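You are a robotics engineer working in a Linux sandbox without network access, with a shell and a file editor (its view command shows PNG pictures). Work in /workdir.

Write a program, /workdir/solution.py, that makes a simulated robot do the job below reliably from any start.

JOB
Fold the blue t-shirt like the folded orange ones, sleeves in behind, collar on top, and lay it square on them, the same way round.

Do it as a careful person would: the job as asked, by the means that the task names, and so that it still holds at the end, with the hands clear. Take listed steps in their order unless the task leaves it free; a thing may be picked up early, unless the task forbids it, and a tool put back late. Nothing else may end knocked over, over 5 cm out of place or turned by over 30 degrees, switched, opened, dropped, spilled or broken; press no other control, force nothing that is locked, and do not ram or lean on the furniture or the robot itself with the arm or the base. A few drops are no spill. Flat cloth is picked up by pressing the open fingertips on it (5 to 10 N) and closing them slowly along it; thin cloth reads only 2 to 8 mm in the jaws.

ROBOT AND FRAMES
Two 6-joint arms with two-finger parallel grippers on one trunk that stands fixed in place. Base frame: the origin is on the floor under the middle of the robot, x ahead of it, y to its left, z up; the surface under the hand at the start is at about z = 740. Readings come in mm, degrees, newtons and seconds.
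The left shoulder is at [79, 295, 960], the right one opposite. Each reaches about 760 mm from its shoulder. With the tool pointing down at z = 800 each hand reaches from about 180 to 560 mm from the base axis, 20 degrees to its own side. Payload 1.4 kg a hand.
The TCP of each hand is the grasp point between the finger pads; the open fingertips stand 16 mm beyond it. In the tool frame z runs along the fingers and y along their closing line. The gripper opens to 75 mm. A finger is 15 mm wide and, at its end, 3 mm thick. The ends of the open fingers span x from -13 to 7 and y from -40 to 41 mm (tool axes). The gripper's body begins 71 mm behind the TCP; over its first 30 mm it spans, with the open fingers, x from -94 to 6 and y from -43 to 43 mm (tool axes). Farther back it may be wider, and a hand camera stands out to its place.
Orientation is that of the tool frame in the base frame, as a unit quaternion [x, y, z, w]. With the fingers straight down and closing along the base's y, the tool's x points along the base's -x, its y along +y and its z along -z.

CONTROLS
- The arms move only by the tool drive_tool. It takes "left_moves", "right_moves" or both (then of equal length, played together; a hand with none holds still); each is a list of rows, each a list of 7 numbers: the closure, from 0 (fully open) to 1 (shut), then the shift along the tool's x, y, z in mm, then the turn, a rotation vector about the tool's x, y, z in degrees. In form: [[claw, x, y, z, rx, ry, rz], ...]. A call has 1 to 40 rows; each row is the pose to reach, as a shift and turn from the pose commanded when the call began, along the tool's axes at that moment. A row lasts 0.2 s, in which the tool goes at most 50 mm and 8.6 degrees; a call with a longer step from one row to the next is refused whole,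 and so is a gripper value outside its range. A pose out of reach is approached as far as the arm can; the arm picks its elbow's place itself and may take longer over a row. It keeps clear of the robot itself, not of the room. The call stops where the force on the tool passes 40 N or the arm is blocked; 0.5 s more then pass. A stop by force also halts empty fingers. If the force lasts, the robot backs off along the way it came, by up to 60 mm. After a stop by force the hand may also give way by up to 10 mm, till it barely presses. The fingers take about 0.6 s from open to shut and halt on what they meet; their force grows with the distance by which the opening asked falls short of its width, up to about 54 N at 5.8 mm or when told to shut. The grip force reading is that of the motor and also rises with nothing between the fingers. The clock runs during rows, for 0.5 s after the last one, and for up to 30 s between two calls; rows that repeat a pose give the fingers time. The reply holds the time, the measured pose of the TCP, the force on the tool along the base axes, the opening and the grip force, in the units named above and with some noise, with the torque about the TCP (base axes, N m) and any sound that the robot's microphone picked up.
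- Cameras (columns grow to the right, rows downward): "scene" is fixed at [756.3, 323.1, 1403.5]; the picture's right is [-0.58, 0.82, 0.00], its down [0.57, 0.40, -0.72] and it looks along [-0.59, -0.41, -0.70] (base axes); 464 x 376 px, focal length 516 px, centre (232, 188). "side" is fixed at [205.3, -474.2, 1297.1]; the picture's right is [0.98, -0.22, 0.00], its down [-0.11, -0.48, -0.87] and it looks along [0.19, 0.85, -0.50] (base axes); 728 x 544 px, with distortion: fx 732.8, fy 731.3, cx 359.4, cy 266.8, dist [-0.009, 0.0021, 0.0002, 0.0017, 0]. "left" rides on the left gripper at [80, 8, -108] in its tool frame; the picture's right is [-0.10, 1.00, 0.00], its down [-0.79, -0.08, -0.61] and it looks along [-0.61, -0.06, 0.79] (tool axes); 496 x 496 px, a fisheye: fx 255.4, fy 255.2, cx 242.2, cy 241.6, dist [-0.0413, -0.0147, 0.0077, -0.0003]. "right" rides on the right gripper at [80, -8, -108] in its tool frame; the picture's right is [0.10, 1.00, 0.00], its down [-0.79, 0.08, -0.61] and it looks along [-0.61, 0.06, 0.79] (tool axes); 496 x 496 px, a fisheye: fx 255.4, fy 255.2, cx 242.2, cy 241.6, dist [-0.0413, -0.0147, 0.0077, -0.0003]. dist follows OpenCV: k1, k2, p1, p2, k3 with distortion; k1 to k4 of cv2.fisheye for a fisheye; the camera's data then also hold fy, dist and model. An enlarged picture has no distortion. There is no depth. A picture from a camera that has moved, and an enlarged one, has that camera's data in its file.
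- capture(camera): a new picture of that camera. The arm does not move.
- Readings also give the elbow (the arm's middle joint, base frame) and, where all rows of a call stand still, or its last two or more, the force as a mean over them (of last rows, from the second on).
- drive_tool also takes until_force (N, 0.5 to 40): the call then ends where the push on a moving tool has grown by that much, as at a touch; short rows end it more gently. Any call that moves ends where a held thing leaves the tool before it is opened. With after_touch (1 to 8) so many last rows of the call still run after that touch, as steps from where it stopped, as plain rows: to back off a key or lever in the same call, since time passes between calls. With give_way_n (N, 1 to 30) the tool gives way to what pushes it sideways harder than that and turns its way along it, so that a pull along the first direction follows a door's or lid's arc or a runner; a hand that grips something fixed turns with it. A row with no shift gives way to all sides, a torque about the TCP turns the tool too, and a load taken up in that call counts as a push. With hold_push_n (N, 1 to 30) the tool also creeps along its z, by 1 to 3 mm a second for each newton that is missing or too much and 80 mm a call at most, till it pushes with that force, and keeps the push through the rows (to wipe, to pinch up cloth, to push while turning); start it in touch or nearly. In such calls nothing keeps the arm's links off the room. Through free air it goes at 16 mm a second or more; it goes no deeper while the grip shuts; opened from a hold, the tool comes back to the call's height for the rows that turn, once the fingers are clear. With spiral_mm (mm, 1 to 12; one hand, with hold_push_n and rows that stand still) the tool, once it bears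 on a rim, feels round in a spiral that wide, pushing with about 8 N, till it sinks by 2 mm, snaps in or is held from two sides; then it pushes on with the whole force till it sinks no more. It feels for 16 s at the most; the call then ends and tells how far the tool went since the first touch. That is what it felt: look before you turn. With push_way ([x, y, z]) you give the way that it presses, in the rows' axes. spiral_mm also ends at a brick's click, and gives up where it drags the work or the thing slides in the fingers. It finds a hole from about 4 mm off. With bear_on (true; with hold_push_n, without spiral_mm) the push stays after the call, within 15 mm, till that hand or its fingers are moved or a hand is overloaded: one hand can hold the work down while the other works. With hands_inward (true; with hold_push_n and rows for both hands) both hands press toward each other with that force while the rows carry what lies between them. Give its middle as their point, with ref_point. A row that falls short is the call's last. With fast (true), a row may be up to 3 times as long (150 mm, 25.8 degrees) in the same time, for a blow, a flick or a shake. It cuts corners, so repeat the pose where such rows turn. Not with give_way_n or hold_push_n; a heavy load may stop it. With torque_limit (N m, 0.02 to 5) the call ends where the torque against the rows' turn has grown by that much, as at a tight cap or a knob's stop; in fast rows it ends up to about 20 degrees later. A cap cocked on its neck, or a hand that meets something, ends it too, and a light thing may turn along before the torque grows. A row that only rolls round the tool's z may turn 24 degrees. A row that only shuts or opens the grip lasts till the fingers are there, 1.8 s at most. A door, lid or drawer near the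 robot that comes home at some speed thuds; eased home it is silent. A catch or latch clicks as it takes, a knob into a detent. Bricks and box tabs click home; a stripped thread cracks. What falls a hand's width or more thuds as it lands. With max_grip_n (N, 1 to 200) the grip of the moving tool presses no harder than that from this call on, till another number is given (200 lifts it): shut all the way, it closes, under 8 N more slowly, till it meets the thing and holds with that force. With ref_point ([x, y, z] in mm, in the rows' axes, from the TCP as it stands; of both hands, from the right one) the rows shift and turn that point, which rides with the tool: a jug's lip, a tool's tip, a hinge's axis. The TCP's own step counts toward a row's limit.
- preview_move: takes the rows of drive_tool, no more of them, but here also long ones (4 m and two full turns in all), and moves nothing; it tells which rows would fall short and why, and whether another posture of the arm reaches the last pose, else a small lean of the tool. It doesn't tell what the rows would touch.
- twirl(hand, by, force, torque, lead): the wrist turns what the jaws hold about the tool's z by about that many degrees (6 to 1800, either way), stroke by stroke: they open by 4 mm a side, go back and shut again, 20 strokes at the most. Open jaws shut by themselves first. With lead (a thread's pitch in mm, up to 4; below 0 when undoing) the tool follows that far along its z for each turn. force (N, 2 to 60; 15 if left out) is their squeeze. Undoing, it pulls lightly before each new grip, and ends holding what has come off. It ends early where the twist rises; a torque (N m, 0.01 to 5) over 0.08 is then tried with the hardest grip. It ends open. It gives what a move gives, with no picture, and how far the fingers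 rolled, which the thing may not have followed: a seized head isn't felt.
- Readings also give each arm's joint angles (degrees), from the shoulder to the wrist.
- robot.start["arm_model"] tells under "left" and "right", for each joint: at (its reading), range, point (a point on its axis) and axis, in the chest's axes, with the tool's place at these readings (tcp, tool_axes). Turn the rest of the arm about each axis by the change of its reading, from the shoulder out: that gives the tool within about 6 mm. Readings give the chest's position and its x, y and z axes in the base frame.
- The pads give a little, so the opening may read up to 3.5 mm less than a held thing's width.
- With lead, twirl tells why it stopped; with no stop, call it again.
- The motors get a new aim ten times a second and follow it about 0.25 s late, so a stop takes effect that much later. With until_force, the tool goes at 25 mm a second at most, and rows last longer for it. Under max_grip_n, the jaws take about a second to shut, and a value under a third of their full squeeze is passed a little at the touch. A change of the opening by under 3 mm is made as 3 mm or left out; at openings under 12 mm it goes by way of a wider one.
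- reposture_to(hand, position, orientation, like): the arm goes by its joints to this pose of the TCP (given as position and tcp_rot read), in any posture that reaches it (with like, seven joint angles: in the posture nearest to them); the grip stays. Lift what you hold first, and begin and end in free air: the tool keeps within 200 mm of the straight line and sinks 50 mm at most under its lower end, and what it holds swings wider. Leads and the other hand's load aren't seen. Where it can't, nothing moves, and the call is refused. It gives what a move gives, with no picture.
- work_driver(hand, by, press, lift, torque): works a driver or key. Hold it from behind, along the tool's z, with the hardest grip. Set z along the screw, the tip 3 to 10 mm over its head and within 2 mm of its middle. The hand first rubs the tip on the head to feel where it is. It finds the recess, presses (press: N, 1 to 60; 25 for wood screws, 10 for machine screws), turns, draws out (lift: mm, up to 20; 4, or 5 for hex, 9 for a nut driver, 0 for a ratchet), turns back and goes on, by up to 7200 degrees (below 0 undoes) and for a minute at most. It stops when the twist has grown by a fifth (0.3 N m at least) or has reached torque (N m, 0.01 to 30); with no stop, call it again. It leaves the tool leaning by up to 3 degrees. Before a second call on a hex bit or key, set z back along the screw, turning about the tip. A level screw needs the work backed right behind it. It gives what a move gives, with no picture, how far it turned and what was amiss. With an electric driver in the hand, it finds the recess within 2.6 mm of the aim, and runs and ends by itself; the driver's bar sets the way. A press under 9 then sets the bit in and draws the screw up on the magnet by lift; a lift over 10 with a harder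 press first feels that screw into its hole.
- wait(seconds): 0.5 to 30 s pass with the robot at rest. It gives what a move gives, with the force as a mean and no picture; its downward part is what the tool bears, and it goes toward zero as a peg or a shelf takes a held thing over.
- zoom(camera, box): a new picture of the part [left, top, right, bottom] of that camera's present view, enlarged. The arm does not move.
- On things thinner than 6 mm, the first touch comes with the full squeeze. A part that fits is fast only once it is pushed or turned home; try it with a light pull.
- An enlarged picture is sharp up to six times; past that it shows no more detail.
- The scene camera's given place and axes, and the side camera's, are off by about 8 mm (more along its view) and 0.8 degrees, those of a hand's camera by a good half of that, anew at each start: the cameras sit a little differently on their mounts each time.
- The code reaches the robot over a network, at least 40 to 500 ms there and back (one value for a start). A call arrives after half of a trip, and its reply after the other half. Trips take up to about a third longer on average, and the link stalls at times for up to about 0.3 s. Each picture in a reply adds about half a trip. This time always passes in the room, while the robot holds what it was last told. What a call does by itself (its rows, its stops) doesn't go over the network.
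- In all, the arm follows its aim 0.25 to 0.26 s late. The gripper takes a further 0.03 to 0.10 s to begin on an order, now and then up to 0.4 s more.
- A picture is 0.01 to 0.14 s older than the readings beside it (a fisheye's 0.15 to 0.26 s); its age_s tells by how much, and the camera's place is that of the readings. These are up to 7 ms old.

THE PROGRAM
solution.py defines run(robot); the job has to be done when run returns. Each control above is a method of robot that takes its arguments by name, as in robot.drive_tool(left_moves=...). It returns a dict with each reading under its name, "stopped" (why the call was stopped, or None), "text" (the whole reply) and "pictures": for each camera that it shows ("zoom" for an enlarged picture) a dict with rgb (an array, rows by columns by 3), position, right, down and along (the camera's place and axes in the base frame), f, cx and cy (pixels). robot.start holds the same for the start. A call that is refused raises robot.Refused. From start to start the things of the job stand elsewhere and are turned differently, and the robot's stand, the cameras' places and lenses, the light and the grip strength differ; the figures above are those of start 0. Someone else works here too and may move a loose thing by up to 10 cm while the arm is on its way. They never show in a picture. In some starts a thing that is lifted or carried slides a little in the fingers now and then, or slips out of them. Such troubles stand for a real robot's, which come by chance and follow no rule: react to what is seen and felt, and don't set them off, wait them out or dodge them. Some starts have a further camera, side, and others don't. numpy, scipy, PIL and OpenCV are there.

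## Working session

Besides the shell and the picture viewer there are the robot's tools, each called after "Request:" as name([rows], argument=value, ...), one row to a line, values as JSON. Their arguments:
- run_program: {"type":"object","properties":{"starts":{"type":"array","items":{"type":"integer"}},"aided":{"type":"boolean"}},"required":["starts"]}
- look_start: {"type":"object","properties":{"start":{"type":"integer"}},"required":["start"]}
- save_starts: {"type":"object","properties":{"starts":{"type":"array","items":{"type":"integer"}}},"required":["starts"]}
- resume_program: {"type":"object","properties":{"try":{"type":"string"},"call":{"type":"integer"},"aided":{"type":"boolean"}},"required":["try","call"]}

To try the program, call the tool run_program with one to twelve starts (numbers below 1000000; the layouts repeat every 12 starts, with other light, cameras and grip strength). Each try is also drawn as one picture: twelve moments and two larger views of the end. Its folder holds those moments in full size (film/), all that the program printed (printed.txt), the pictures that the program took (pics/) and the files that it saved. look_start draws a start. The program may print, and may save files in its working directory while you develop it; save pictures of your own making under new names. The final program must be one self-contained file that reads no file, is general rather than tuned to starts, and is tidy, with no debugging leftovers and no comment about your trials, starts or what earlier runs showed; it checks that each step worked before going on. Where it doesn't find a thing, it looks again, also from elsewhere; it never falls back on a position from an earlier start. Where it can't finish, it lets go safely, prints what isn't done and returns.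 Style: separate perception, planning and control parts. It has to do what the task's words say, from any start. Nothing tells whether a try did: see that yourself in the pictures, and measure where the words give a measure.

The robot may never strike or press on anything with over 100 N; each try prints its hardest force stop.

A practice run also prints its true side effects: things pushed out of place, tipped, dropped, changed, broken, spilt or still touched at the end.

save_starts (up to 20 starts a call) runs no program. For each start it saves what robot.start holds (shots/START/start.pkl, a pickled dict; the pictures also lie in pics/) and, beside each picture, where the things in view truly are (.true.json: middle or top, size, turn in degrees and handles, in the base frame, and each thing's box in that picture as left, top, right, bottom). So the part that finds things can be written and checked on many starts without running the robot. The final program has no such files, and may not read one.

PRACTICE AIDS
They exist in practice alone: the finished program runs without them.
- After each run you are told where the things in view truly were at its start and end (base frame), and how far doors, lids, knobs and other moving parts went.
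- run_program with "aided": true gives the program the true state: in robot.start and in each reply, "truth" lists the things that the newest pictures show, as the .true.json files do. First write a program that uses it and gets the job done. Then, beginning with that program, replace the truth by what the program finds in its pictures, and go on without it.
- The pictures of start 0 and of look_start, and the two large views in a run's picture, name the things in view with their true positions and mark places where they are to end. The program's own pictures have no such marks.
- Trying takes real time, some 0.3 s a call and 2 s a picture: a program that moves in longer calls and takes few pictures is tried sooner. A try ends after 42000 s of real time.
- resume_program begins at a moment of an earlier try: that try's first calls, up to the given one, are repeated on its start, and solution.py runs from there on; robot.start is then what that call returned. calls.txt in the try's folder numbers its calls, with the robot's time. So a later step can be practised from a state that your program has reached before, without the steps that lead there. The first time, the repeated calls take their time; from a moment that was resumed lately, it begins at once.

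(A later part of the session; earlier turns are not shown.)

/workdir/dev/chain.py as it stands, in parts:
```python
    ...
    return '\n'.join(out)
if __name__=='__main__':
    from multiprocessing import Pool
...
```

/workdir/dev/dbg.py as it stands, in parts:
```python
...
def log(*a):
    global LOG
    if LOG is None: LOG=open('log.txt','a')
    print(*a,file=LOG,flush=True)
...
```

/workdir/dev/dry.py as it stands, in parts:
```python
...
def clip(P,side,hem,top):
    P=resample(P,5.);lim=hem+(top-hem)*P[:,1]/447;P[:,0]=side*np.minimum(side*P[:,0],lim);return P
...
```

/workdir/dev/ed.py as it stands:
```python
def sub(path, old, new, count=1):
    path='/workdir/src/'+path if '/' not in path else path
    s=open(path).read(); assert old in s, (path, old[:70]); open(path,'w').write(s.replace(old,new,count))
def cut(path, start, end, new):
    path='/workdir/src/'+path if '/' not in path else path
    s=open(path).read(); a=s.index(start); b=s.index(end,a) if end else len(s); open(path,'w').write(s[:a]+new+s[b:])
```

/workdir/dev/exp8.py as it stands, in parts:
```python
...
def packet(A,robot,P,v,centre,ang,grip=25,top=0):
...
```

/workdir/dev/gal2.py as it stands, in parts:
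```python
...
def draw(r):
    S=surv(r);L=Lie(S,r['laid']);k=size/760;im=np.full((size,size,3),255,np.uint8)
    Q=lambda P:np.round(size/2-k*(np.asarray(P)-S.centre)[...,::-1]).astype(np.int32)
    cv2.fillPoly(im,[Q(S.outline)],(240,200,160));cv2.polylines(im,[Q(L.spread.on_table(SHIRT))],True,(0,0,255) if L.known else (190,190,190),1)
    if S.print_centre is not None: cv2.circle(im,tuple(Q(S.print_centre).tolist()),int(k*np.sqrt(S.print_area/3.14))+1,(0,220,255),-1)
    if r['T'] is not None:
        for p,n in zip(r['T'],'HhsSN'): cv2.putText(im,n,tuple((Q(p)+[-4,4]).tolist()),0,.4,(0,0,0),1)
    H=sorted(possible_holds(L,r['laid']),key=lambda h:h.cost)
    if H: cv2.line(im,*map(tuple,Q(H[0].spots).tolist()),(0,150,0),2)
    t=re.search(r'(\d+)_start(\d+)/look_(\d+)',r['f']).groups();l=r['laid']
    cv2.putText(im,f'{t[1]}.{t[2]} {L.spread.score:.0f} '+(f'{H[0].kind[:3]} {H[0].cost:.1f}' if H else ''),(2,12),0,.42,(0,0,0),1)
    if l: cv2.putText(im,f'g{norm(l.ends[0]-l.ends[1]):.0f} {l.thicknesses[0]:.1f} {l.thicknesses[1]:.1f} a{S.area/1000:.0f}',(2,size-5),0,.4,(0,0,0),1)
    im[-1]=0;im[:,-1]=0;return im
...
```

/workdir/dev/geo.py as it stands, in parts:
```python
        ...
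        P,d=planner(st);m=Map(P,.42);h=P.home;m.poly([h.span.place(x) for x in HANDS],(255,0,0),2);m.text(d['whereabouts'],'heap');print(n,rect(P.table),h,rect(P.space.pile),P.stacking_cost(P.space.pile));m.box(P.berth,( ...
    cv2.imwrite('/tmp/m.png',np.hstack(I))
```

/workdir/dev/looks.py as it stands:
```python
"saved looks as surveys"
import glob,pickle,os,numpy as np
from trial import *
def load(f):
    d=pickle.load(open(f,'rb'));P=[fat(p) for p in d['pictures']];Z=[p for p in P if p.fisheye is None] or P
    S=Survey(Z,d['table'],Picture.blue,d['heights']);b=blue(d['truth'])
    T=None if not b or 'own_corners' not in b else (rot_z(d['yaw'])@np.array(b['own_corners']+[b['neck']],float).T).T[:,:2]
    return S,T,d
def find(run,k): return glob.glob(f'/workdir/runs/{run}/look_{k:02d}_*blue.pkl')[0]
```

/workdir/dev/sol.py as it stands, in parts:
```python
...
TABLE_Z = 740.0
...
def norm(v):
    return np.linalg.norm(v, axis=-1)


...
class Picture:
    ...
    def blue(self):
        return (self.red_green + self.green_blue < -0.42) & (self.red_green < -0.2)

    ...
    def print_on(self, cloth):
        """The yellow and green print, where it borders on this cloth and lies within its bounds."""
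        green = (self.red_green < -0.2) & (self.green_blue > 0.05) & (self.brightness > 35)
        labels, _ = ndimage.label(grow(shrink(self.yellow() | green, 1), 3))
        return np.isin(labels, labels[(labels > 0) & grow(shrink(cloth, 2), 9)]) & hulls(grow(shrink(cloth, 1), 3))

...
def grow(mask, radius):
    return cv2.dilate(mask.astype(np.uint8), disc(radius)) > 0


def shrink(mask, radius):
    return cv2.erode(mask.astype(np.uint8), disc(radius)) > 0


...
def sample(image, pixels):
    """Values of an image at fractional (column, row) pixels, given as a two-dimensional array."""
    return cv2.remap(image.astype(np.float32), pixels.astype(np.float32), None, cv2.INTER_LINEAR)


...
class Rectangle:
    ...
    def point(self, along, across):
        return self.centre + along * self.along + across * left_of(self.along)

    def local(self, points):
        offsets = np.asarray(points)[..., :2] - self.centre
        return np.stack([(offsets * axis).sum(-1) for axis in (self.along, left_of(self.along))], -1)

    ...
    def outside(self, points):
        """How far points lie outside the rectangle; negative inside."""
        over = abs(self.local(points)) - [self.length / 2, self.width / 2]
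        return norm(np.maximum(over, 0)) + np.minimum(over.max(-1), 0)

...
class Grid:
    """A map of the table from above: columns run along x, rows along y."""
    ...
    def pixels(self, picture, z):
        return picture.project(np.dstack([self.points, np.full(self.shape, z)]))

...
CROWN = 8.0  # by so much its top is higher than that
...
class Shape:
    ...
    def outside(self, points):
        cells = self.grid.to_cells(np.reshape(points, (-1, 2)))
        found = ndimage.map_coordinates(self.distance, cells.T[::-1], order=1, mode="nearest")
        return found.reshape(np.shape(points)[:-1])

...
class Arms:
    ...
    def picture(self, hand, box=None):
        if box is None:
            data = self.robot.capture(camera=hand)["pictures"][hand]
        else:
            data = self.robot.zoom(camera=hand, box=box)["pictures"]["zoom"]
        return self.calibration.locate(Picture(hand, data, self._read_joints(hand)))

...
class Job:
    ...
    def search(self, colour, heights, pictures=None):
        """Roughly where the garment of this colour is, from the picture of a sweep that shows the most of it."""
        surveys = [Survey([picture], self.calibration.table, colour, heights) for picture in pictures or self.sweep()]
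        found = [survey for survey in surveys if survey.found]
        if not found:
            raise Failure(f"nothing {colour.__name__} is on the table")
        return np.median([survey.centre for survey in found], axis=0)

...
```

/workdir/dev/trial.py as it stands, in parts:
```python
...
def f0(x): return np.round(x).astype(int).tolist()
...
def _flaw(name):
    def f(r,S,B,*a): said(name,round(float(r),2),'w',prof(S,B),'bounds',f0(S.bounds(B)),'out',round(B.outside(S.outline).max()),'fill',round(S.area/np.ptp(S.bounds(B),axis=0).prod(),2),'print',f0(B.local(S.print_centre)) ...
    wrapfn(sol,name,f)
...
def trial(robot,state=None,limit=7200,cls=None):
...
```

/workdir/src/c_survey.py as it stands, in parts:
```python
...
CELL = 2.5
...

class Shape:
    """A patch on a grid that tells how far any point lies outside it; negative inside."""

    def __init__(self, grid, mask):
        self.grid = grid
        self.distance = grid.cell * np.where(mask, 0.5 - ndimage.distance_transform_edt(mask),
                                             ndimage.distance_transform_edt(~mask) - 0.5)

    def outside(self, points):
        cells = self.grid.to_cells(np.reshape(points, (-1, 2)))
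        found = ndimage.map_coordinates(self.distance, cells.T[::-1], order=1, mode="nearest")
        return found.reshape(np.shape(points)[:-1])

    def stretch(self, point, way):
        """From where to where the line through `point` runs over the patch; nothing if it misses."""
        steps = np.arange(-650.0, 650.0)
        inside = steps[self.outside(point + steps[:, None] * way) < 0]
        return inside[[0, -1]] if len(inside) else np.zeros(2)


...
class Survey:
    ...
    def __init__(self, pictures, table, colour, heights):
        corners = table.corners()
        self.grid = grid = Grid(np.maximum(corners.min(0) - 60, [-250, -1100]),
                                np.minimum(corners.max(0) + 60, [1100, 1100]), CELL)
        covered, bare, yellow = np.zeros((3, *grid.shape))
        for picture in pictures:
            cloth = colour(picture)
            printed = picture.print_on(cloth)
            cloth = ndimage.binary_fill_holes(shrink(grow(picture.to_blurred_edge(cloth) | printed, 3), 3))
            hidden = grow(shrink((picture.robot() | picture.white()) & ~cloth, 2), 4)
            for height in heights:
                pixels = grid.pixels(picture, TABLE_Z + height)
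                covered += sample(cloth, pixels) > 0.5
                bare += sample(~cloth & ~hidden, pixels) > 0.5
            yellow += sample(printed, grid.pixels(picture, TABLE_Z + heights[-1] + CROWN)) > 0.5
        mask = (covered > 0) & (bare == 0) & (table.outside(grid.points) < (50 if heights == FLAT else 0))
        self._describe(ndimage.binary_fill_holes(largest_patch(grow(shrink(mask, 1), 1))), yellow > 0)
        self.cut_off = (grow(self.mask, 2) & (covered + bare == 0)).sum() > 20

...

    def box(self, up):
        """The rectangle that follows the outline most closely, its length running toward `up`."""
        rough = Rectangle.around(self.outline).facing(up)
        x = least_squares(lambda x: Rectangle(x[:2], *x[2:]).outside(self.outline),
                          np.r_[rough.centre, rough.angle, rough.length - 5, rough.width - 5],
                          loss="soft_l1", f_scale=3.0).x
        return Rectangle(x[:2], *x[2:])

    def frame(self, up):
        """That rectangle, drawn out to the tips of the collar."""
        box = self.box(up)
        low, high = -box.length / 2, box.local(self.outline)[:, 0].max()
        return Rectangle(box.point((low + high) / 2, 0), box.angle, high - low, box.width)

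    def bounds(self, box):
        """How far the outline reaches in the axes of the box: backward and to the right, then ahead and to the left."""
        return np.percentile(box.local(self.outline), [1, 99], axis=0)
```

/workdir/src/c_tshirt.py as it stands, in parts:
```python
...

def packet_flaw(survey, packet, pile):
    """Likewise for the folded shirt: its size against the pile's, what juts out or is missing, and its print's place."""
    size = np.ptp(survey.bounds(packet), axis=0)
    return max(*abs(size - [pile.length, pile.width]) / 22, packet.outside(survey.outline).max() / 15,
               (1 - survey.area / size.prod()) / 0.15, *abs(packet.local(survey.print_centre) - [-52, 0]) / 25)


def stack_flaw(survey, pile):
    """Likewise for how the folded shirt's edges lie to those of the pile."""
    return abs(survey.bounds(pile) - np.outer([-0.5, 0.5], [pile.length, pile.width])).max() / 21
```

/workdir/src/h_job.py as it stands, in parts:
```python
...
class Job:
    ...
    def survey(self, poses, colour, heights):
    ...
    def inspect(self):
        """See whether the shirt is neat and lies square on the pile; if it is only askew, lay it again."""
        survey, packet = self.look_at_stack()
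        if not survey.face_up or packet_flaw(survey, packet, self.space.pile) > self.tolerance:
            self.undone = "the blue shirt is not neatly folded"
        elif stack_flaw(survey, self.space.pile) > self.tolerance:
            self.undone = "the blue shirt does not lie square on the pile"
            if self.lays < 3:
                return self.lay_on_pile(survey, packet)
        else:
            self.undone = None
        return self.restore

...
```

```bash
cd /workdir/dev; export OMP_NUM_THREADS=1; cat > pleat.py <<'E'
from looks import *
import trial,re;sys.modules['trial'].said=lambda *a:0
def rough(S,heights):
    g=Grid(S.centre-180,S.centre+180,1.5);inside=S.shape.outside(g.points)<-14;out=[];ims=[]
    for p in S.pictures:
        px=g.pixels(p,TABLE_Z+heights[-1]+CROWN);ok=inside&(sample(shrink(p.blue(),1)&~grow(p.print_on(p.blue()),3),px)>.9)
        L=np.log(sample(p.brightness,px)+1);G=lambda s:ndimage.gaussian_filter(L*ok,s/1.5)/np.maximum(ndimage.gaussian_filter(ok*1.,s/1.5),1e-3)
        D=(G(2)-G(12))*ok;out.append((D[ok].std(),(D<-.1).sum()*2.25,(D<-.06).sum()*2.25));ims.append(np.hstack([np.clip(sample(p.rgb,px)*1.25,0,255)[...,::-1],np.dstack([np.clip(128+D*600,0,255)]*3)]).astype(np.uint8))
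    return out,ims[0]
if __name__=='__main__':
    I=[]
    for f in sys.argv[1:]:
        try: S,T,d=load(f)
        except Exception as e: print(f,e);continue
        o,im=rough(S,d['heights']);t=' '.join(re.search(r'(\d+)_start(\d+)/look_(\d+)',f).groups());b=blue(d['truth']) or {}
        cv2.putText(im,t+' '+' '.join('%.3f %d'%x[:2] for x in o)+f" z{b.get('top_z')}",(2,14),0,.5,(0,0,255),1);I.append(im)
    while len(I)%4: I.append(0*I[0])
    cv2.imwrite('/tmp/m.png',np.vstack([np.hstack(I[i:i+4]) for i in range(0,len(I),4)]))
E
python3 pleat.py ../runs/0{24,26,28,29,31,32,34,35,36}*/look_*{stack,inspect}_blue.pkl $(for s in 60 62 69 71; do ls ../runs/033_start$s/look_*stack_blue.pkl | head -1; done)
```

```text
../runs/024*/look_*inspect_blue.pkl [Errno 2] No such file or directory: '../runs/024*/look_*inspect_blue.pkl'
../runs/029*/look_*inspect_blue.pkl [Errno 2] No such file or directory: '../runs/029*/look_*inspect_blue.pkl'
../runs/031*/look_*inspect_blue.pkl [Errno 2] No such file or directory: '../runs/031*/look_*inspect_blue.pkl'
../runs/034*/look_*inspect_blue.pkl [Errno 2] No such file or directory: '../runs/034*/look_*inspect_blue.pkl'
../runs/036*/look_*inspect_blue.pkl [Errno 2] No such file or directory: '../runs/036*/look_*inspect_blue.pkl'Traceback (most recent call last):
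  File "/workdir/dev/pleat.py", line 18, in <module>
    cv2.imwrite('/tmp/m.png',np.vstack([np.hstack(I[i:i+4]) for i in range(0,len(I),4)]))
                             ~~~~~~~~~^^^^^^^^^^^^^^^^^^^^^^^^^^^^^^^^^^^^^^^^^^^^^^^^^^
    return _nx.concatenate(arrs, 0, dtype=dtype, casting=casting)
           ~~~~~~~~~~~~~~~^^^^^^^^^^^^^^^^^^^^^^^^^^^^^^^^^^^^^^^
ValueError: all the input array dimensions except for the concatenation axis must match exactly, but along dimension 1, the array at index 0 has size 1920 and the array at index 2 has size 1922
```

View /tmp/m.png

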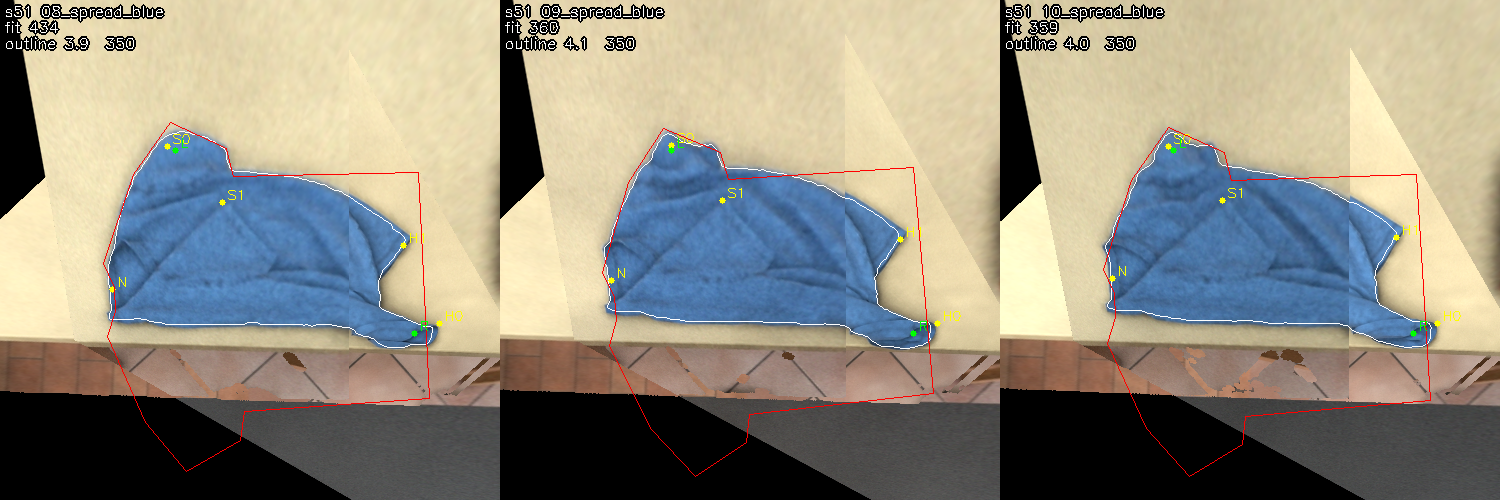

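```bash
cd /workdir/dev; export OMP_NUM_THREADS=1; sed -i 's/S.centre+180,1.5/S.centre+179.5,1.5/' pleat.py; python3 pleat.py $(ls ../runs/0{24,26,28,29,31,32,34,35,36}*/look_*{stack,inspect}_blue.pkl 2>/dev/null) $(for s in 60 62 69 71; do ls ../runs/033_start$s/look_*stack_blue.pkl | head -1; done)
```

```text
(no output)
```

View /tmp/m.png

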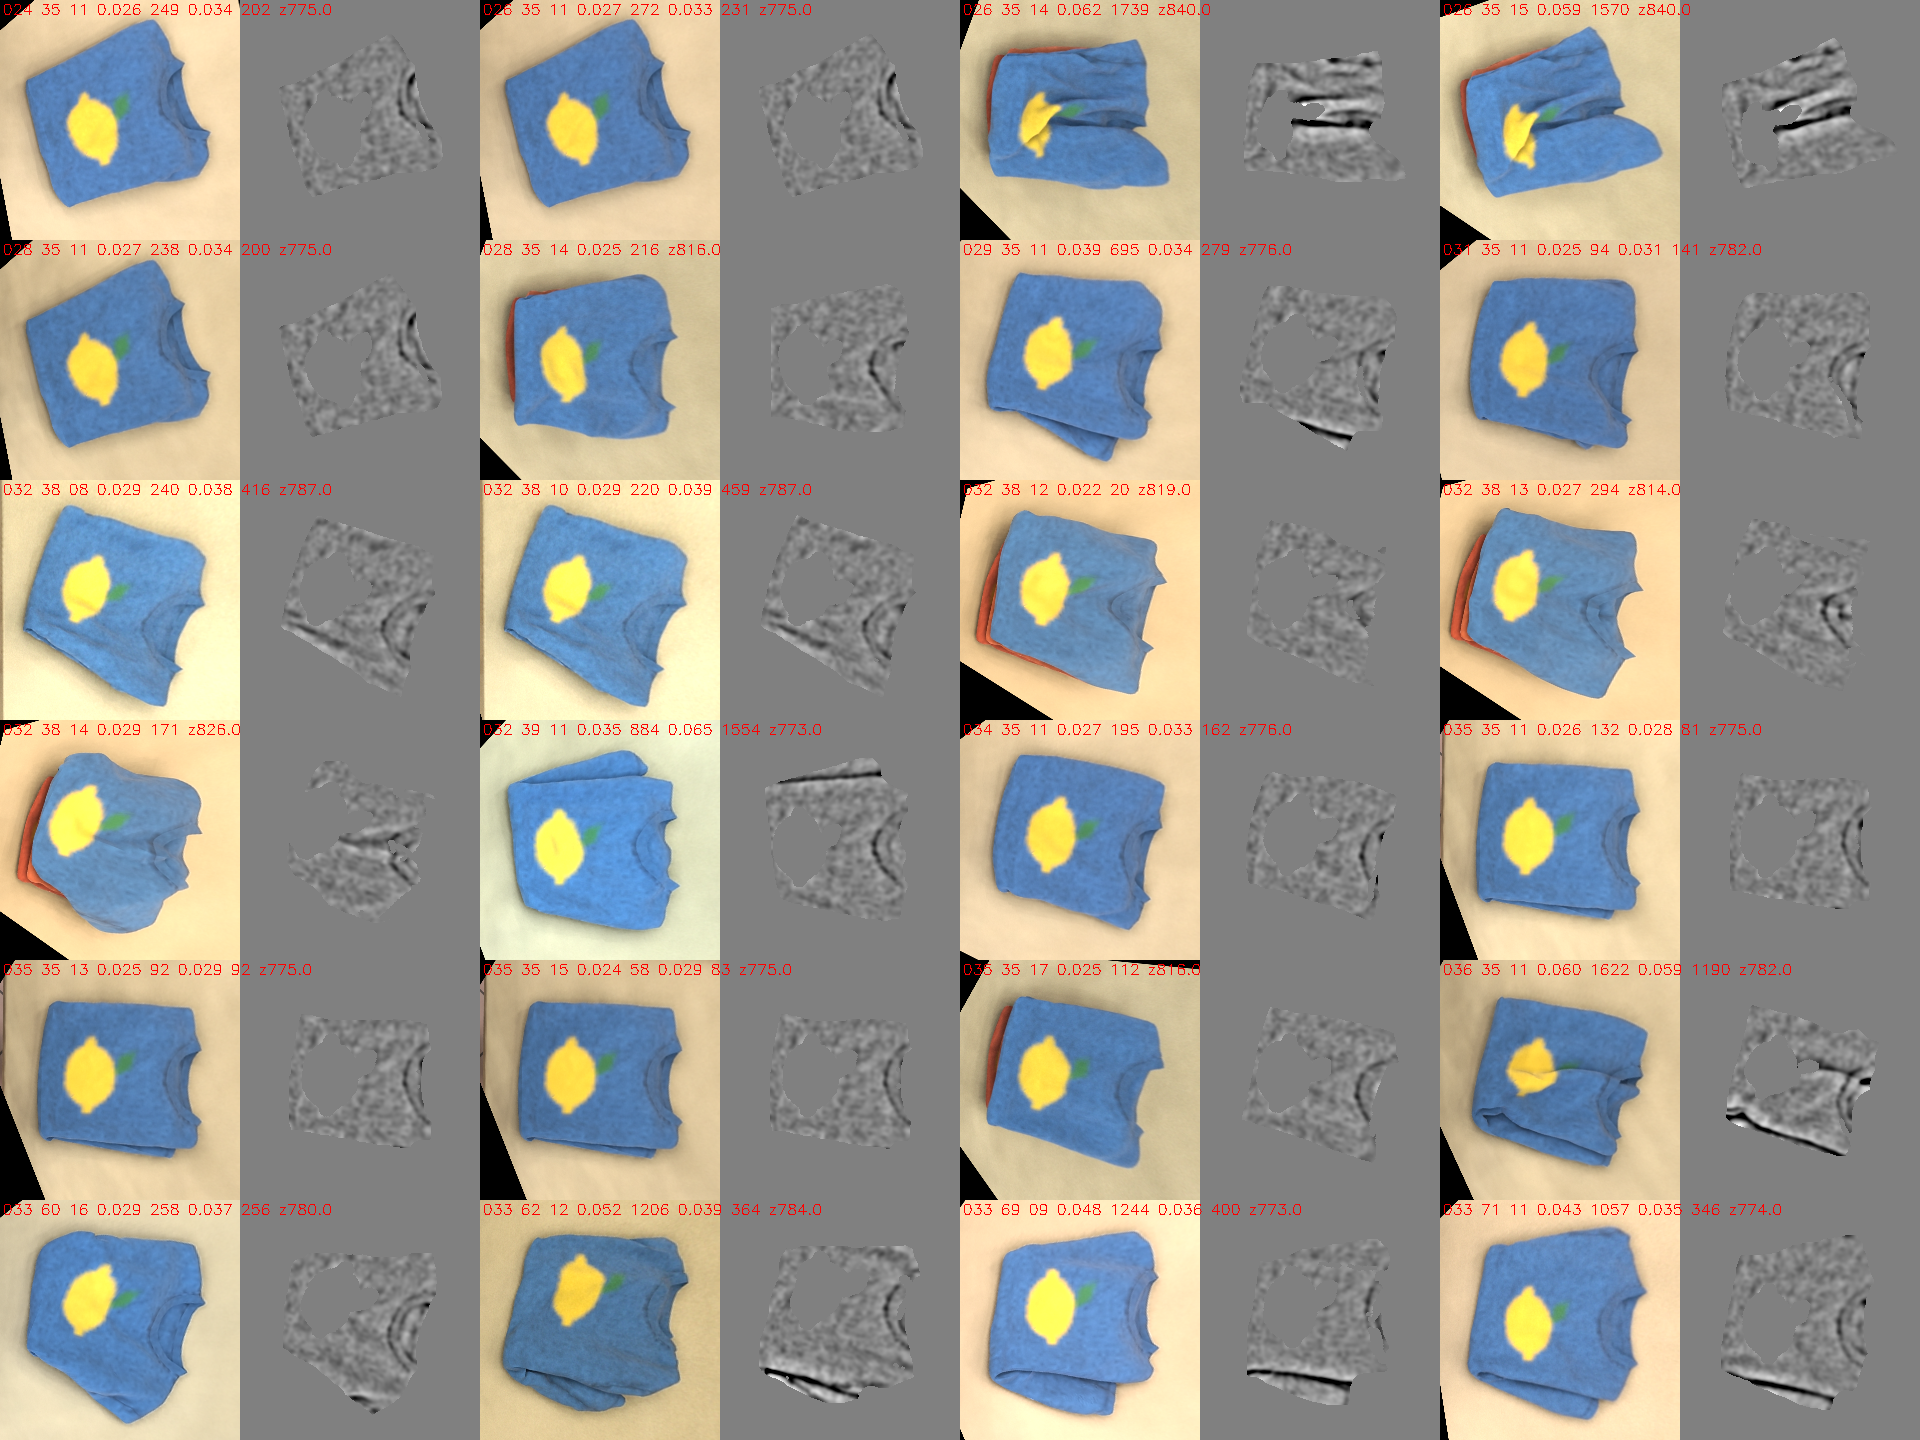

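```bash
cd /workdir/dev; export OMP_NUM_THREADS=1; cat > /tmp/e.py <<'E'
from ed import *
sub('c_survey.py',"class Shape:",'''def shadow_lines(brightness, cloth):
    """Where the cloth on a map is clearly darker than the cloth around it."""
    def mean(radius):
        return (ndimage.gaussian_filter(np.log1p(brightness) * cloth, radius / CELL)
                / np.maximum(ndimage.gaussian_filter(1.0 * cloth, radius / CELL), 1e-3))

    return cloth & (mean(1.6) < mean(12.0) - 0.1)


class Shape:''')
sub('c_survey.py',"covered, bare, yellow = np.zeros((3, *grid.shape))","covered, bare, yellow = np.zeros((3, *grid.shape))\n        self.shadows = []")
sub('c_survey.py',"""            yellow += sample(printed, grid.pixels(picture, TABLE_Z + heights[-1] + CROWN)) > 0.5
""","""            pixels = grid.pixels(picture, TABLE_Z + heights[-1] + CROWN)
            yellow += sample(printed, pixels) > 0.5
            plain = sample(shrink(cloth, 2) & ~grow(printed, 3), pixels) > 0.9
            self.shadows.append(grid.points[shadow_lines(sample(picture.brightness, pixels), plain)])
""")
sub('c_survey.py',"    def box(self, up):",'''    def crease_area(self, seam):
        """The area of the dark lines well inside the outline and away from this seam, in the view that has least."""
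        return CELL ** 2 * min(np.sum((self.shape.outside(dark) < -14) & (norm(dark - seam) > 75)) for dark in self.shadows)

    def box(self, up):''')
cut('c_tshirt.py',"def packet_flaw","def stack_flaw",'''def packet_flaw(survey, packet, pile):
    """Likewise for the folded shirt: its size against the pile's, what juts out or is missing, its print's place, creases."""
    size = np.ptp(survey.bounds(packet), axis=0)
    return max(*abs(size - [pile.length, pile.width]) / 22, packet.outside(survey.outline).max() / 15,
               (1 - survey.area / size.prod()) / 0.15, *abs(packet.local(survey.print_centre) - [-52, 0]) / 25,
               survey.crease_area(packet.point(packet.length / 2, 0)) / 400)


''')
sub('/workdir/dev/trial.py',"'print',f0(B.local(S.print_centre)))","'print',f0(B.local(S.print_centre)),'crease',round(S.crease_area(B.point(B.length/2,0))))")
sub('h_job.py',"packet_flaw(survey, packet, self.space.pile) > self.tolerance:","packet_flaw(survey, packet, self.space.pile) > 1:")
sub('h_job.py',"stack_flaw(survey, self.space.pile) > self.tolerance:","stack_flaw(survey, self.space.pile) > 1:")
E
PYTHONPATH=. python3 /tmp/e.py; python3 build.py; cat > pk.py <<'E'
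from looks import *
for f in sys.argv[1:]:
    S,T,d=load(f);sys.modules['trial'].said=lambda *a:a[0].endswith('flaw') and print(f[8:31],*a)
    sol.packet_flaw(S,S.frame(S.centre-S.print_centre),replace(d['pile'],width=d['pile'].width+15*('stack' in f)))
E
python3 pk.py $(ls ../runs/0{24,26,28,29,31,32,34,35,36}*/look_*{stack,inspect}_blue.pkl 2>/dev/null) $(for s in 60 62 69 71; do ls ../runs/033_start$s/look_*stack_blue.pkl | head -1; done); cat exp_t.py | tail -20
```

```text
024_start35/look_11_sta packet_flaw 1.05 w [202, 203, 214, 230, 235] bounds [[-125, -121], [120, 118]] out 16 fill 0.87 print [-39, 5] crease 0
026_start35/look_11_sta packet_flaw 1.04 w [200, 203, 215, 232, 236] bounds [[-125, -120], [120, 117]] out 16 fill 0.87 print [-39, 5] crease 0
026_start35/look_14_ins packet_flaw 4.31 w [182, 194, 210, 219, 208] bounds [[-137, -112], [130, 109]] out 10 fill 0.83 print [-64, 0] crease 1725
026_start35/look_15_ins packet_flaw 4.0 w [182, 195, 208, 218, 206] bounds [[-137, -113], [130, 110]] out 11 fill 0.82 print [-64, 1] crease 1600
028_start35/look_11_sta packet_flaw 1.11 w [201, 204, 215, 233, 236] bounds [[-124, -122], [119, 118]] out 17 fill 0.87 print [-39, 5] crease 0
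028_start35/look_14_ins packet_flaw 2.07 w [194, 214, 234, 249, 237] bounds [[-119, -127], [116, 120]] out 13 fill 0.88 print [-51, 4] crease 38
029_start35/look_11_sta packet_flaw 2.15 w [209, 215, 236, 257, 217] bounds [[-126, -124], [122, 139]] out 26 fill 0.82 print [-43, 1] crease 12
031_start35/look_11_sta packet_flaw 1.52 w [201, 213, 226, 238, 242] bounds [[-124, -126], [119, 123]] out 14 fill 0.86 print [-47, 12] crease 12
032_start38/look_08_sta packet_flaw 1.04 w [206, 216, 228, 247, 238] bounds [[-125, -119], [119, 131]] out 16 fill 0.87 print [-47, -3] crease 225
032_start38/look_10_sta packet_flaw 1.12 w [204, 214, 228, 245, 238] bounds [[-126, -118], [120, 131]] out 17 fill 0.86 print [-47, -2] crease 250
032_start38/look_12_ins packet_flaw 0.94 w [204, 217, 222, 223, 228] bounds [[-126, -115], [119, 122]] out 11 fill 0.87 print [-52, -5] crease 88
032_start38/look_13_ins packet_flaw 1.83 w [213, 224, 237, 252, 238] bounds [[-129, -125], [122, 131]] out 12 fill 0.83 print [-70, -11] crease 281
032_start38/look_14_ins packet_flaw 1.03 w [191, 214, 230, 240, 216] bounds [[-121, -119], [116, 120]] out 6 fill 0.86 print [-69, -11] crease 131
032_start39/look_11_sta packet_flaw 2.09 w [199, 230, 254, 274, 219] bounds [[-124, -136], [117, 136]] out 14 fill 0.83 print [-57, 5] crease 838
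034_start35/look_11_sta packet_flaw 0.72 w [194, 201, 217, 220, 222] bounds [[-123, -110], [118, 115]] out 11 fill 0.89 print [-37, 9] crease 0
035_start35/look_11_sta packet_flaw 0.65 w [205, 204, 216, 222, 206] bounds [[-123, -110], [120, 113]] out 8 fill 0.9 print [-43, -2] crease 0
035_start35/look_13_sta packet_flaw 0.64 w [204, 201, 212, 220, 203] bounds [[-124, -108], [119, 111]] out 8 fill 0.9 print [-42, -2] crease 0
035_start35/look_15_sta packet_flaw 0.62 w [205, 200, 212, 219, 206] bounds [[-123, -107], [119, 111]] out 8 fill 0.91 print [-42, -2] crease 0
035_start35/look_17_ins packet_flaw 0.61 w [203, 210, 218, 221, 223] bounds [[-121, -110], [118, 115]] out 9 fill 0.91 print [-54, 2] crease 0
036_start35/look_11_sta packet_flaw 1.34 w [201, 210, 209, 218, 208] bounds [[-120, -113], [115, 107]] out 10 fill 0.92 print [-40, 2] crease 538
033_start60/look_16_sta packet_flaw 2.37 w [169, 209, 246, 264, 229] bounds [[-127, -133], [121, 144]] out 28 fill 0.77 print [-41, -30] crease 181
033_start62/look_12_sta packet_flaw 1.79 w [224, 231, 237, 259, 188] bounds [[-135, -134], [130, 133]] out 17 fill 0.84 print [-52, 24] crease 488
033_start69/look_09_sta packet_flaw 2.43 w [202, 242, 266, 277, 222] bounds [[-124, -142], [117, 138]] out 15 fill 0.82 print [-39, -18] crease 406
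033_start71/look_11_sta packet_flaw 3.09 w [206, 236, 267, 292, 234] bounds [[-125, -149], [119, 143]] out 20 fill 0.82 print [-42, 7] crease 19
from exp_m1 import *
def show(s,tag): said('POSE',tag,[f0(s.arms.pose(h)) for h in HANDS],[s.arms.opening(h) for h in HANDS],round(norm(s.arms.pose('left')[:3]-s.arms.pose('right')[:3])))
class T(Trial):
    def spread(s,*a): raise Timeout
    def fetch(s,*a): raise Timeout
    tolerance=1.3
def force(skews,sense):
    old=sol.across_pinch
    def new(space,span,scoop=False):
        if scoop: return old(space,span,scoop)
        c=span.angle+np.array(skews)*[1,-1];r=space.together([span.place(h) for h in HANDS],c,1,c-1+np.array(sense));return r
    sol.across_pinch=new
class T1(T):
    def stack(s): s.store('stack');s.step='stack';S=s.look_at_shirt(FOLDED);sol.packet_flaw(S,S.frame(S.centre-S.print_centre),s.space.pile)
if __name__=='__main__':
    import dry2,trial;said=trial.said=print
    if sys.argv[1:]: force(*eval(sys.argv[1]))
    J=dry2.Dry2('029_start35/state_137_halve','031_start35/look_10_halve_blue');J.box=replace(J.box,width=199);J.go_on(J.halve)
```

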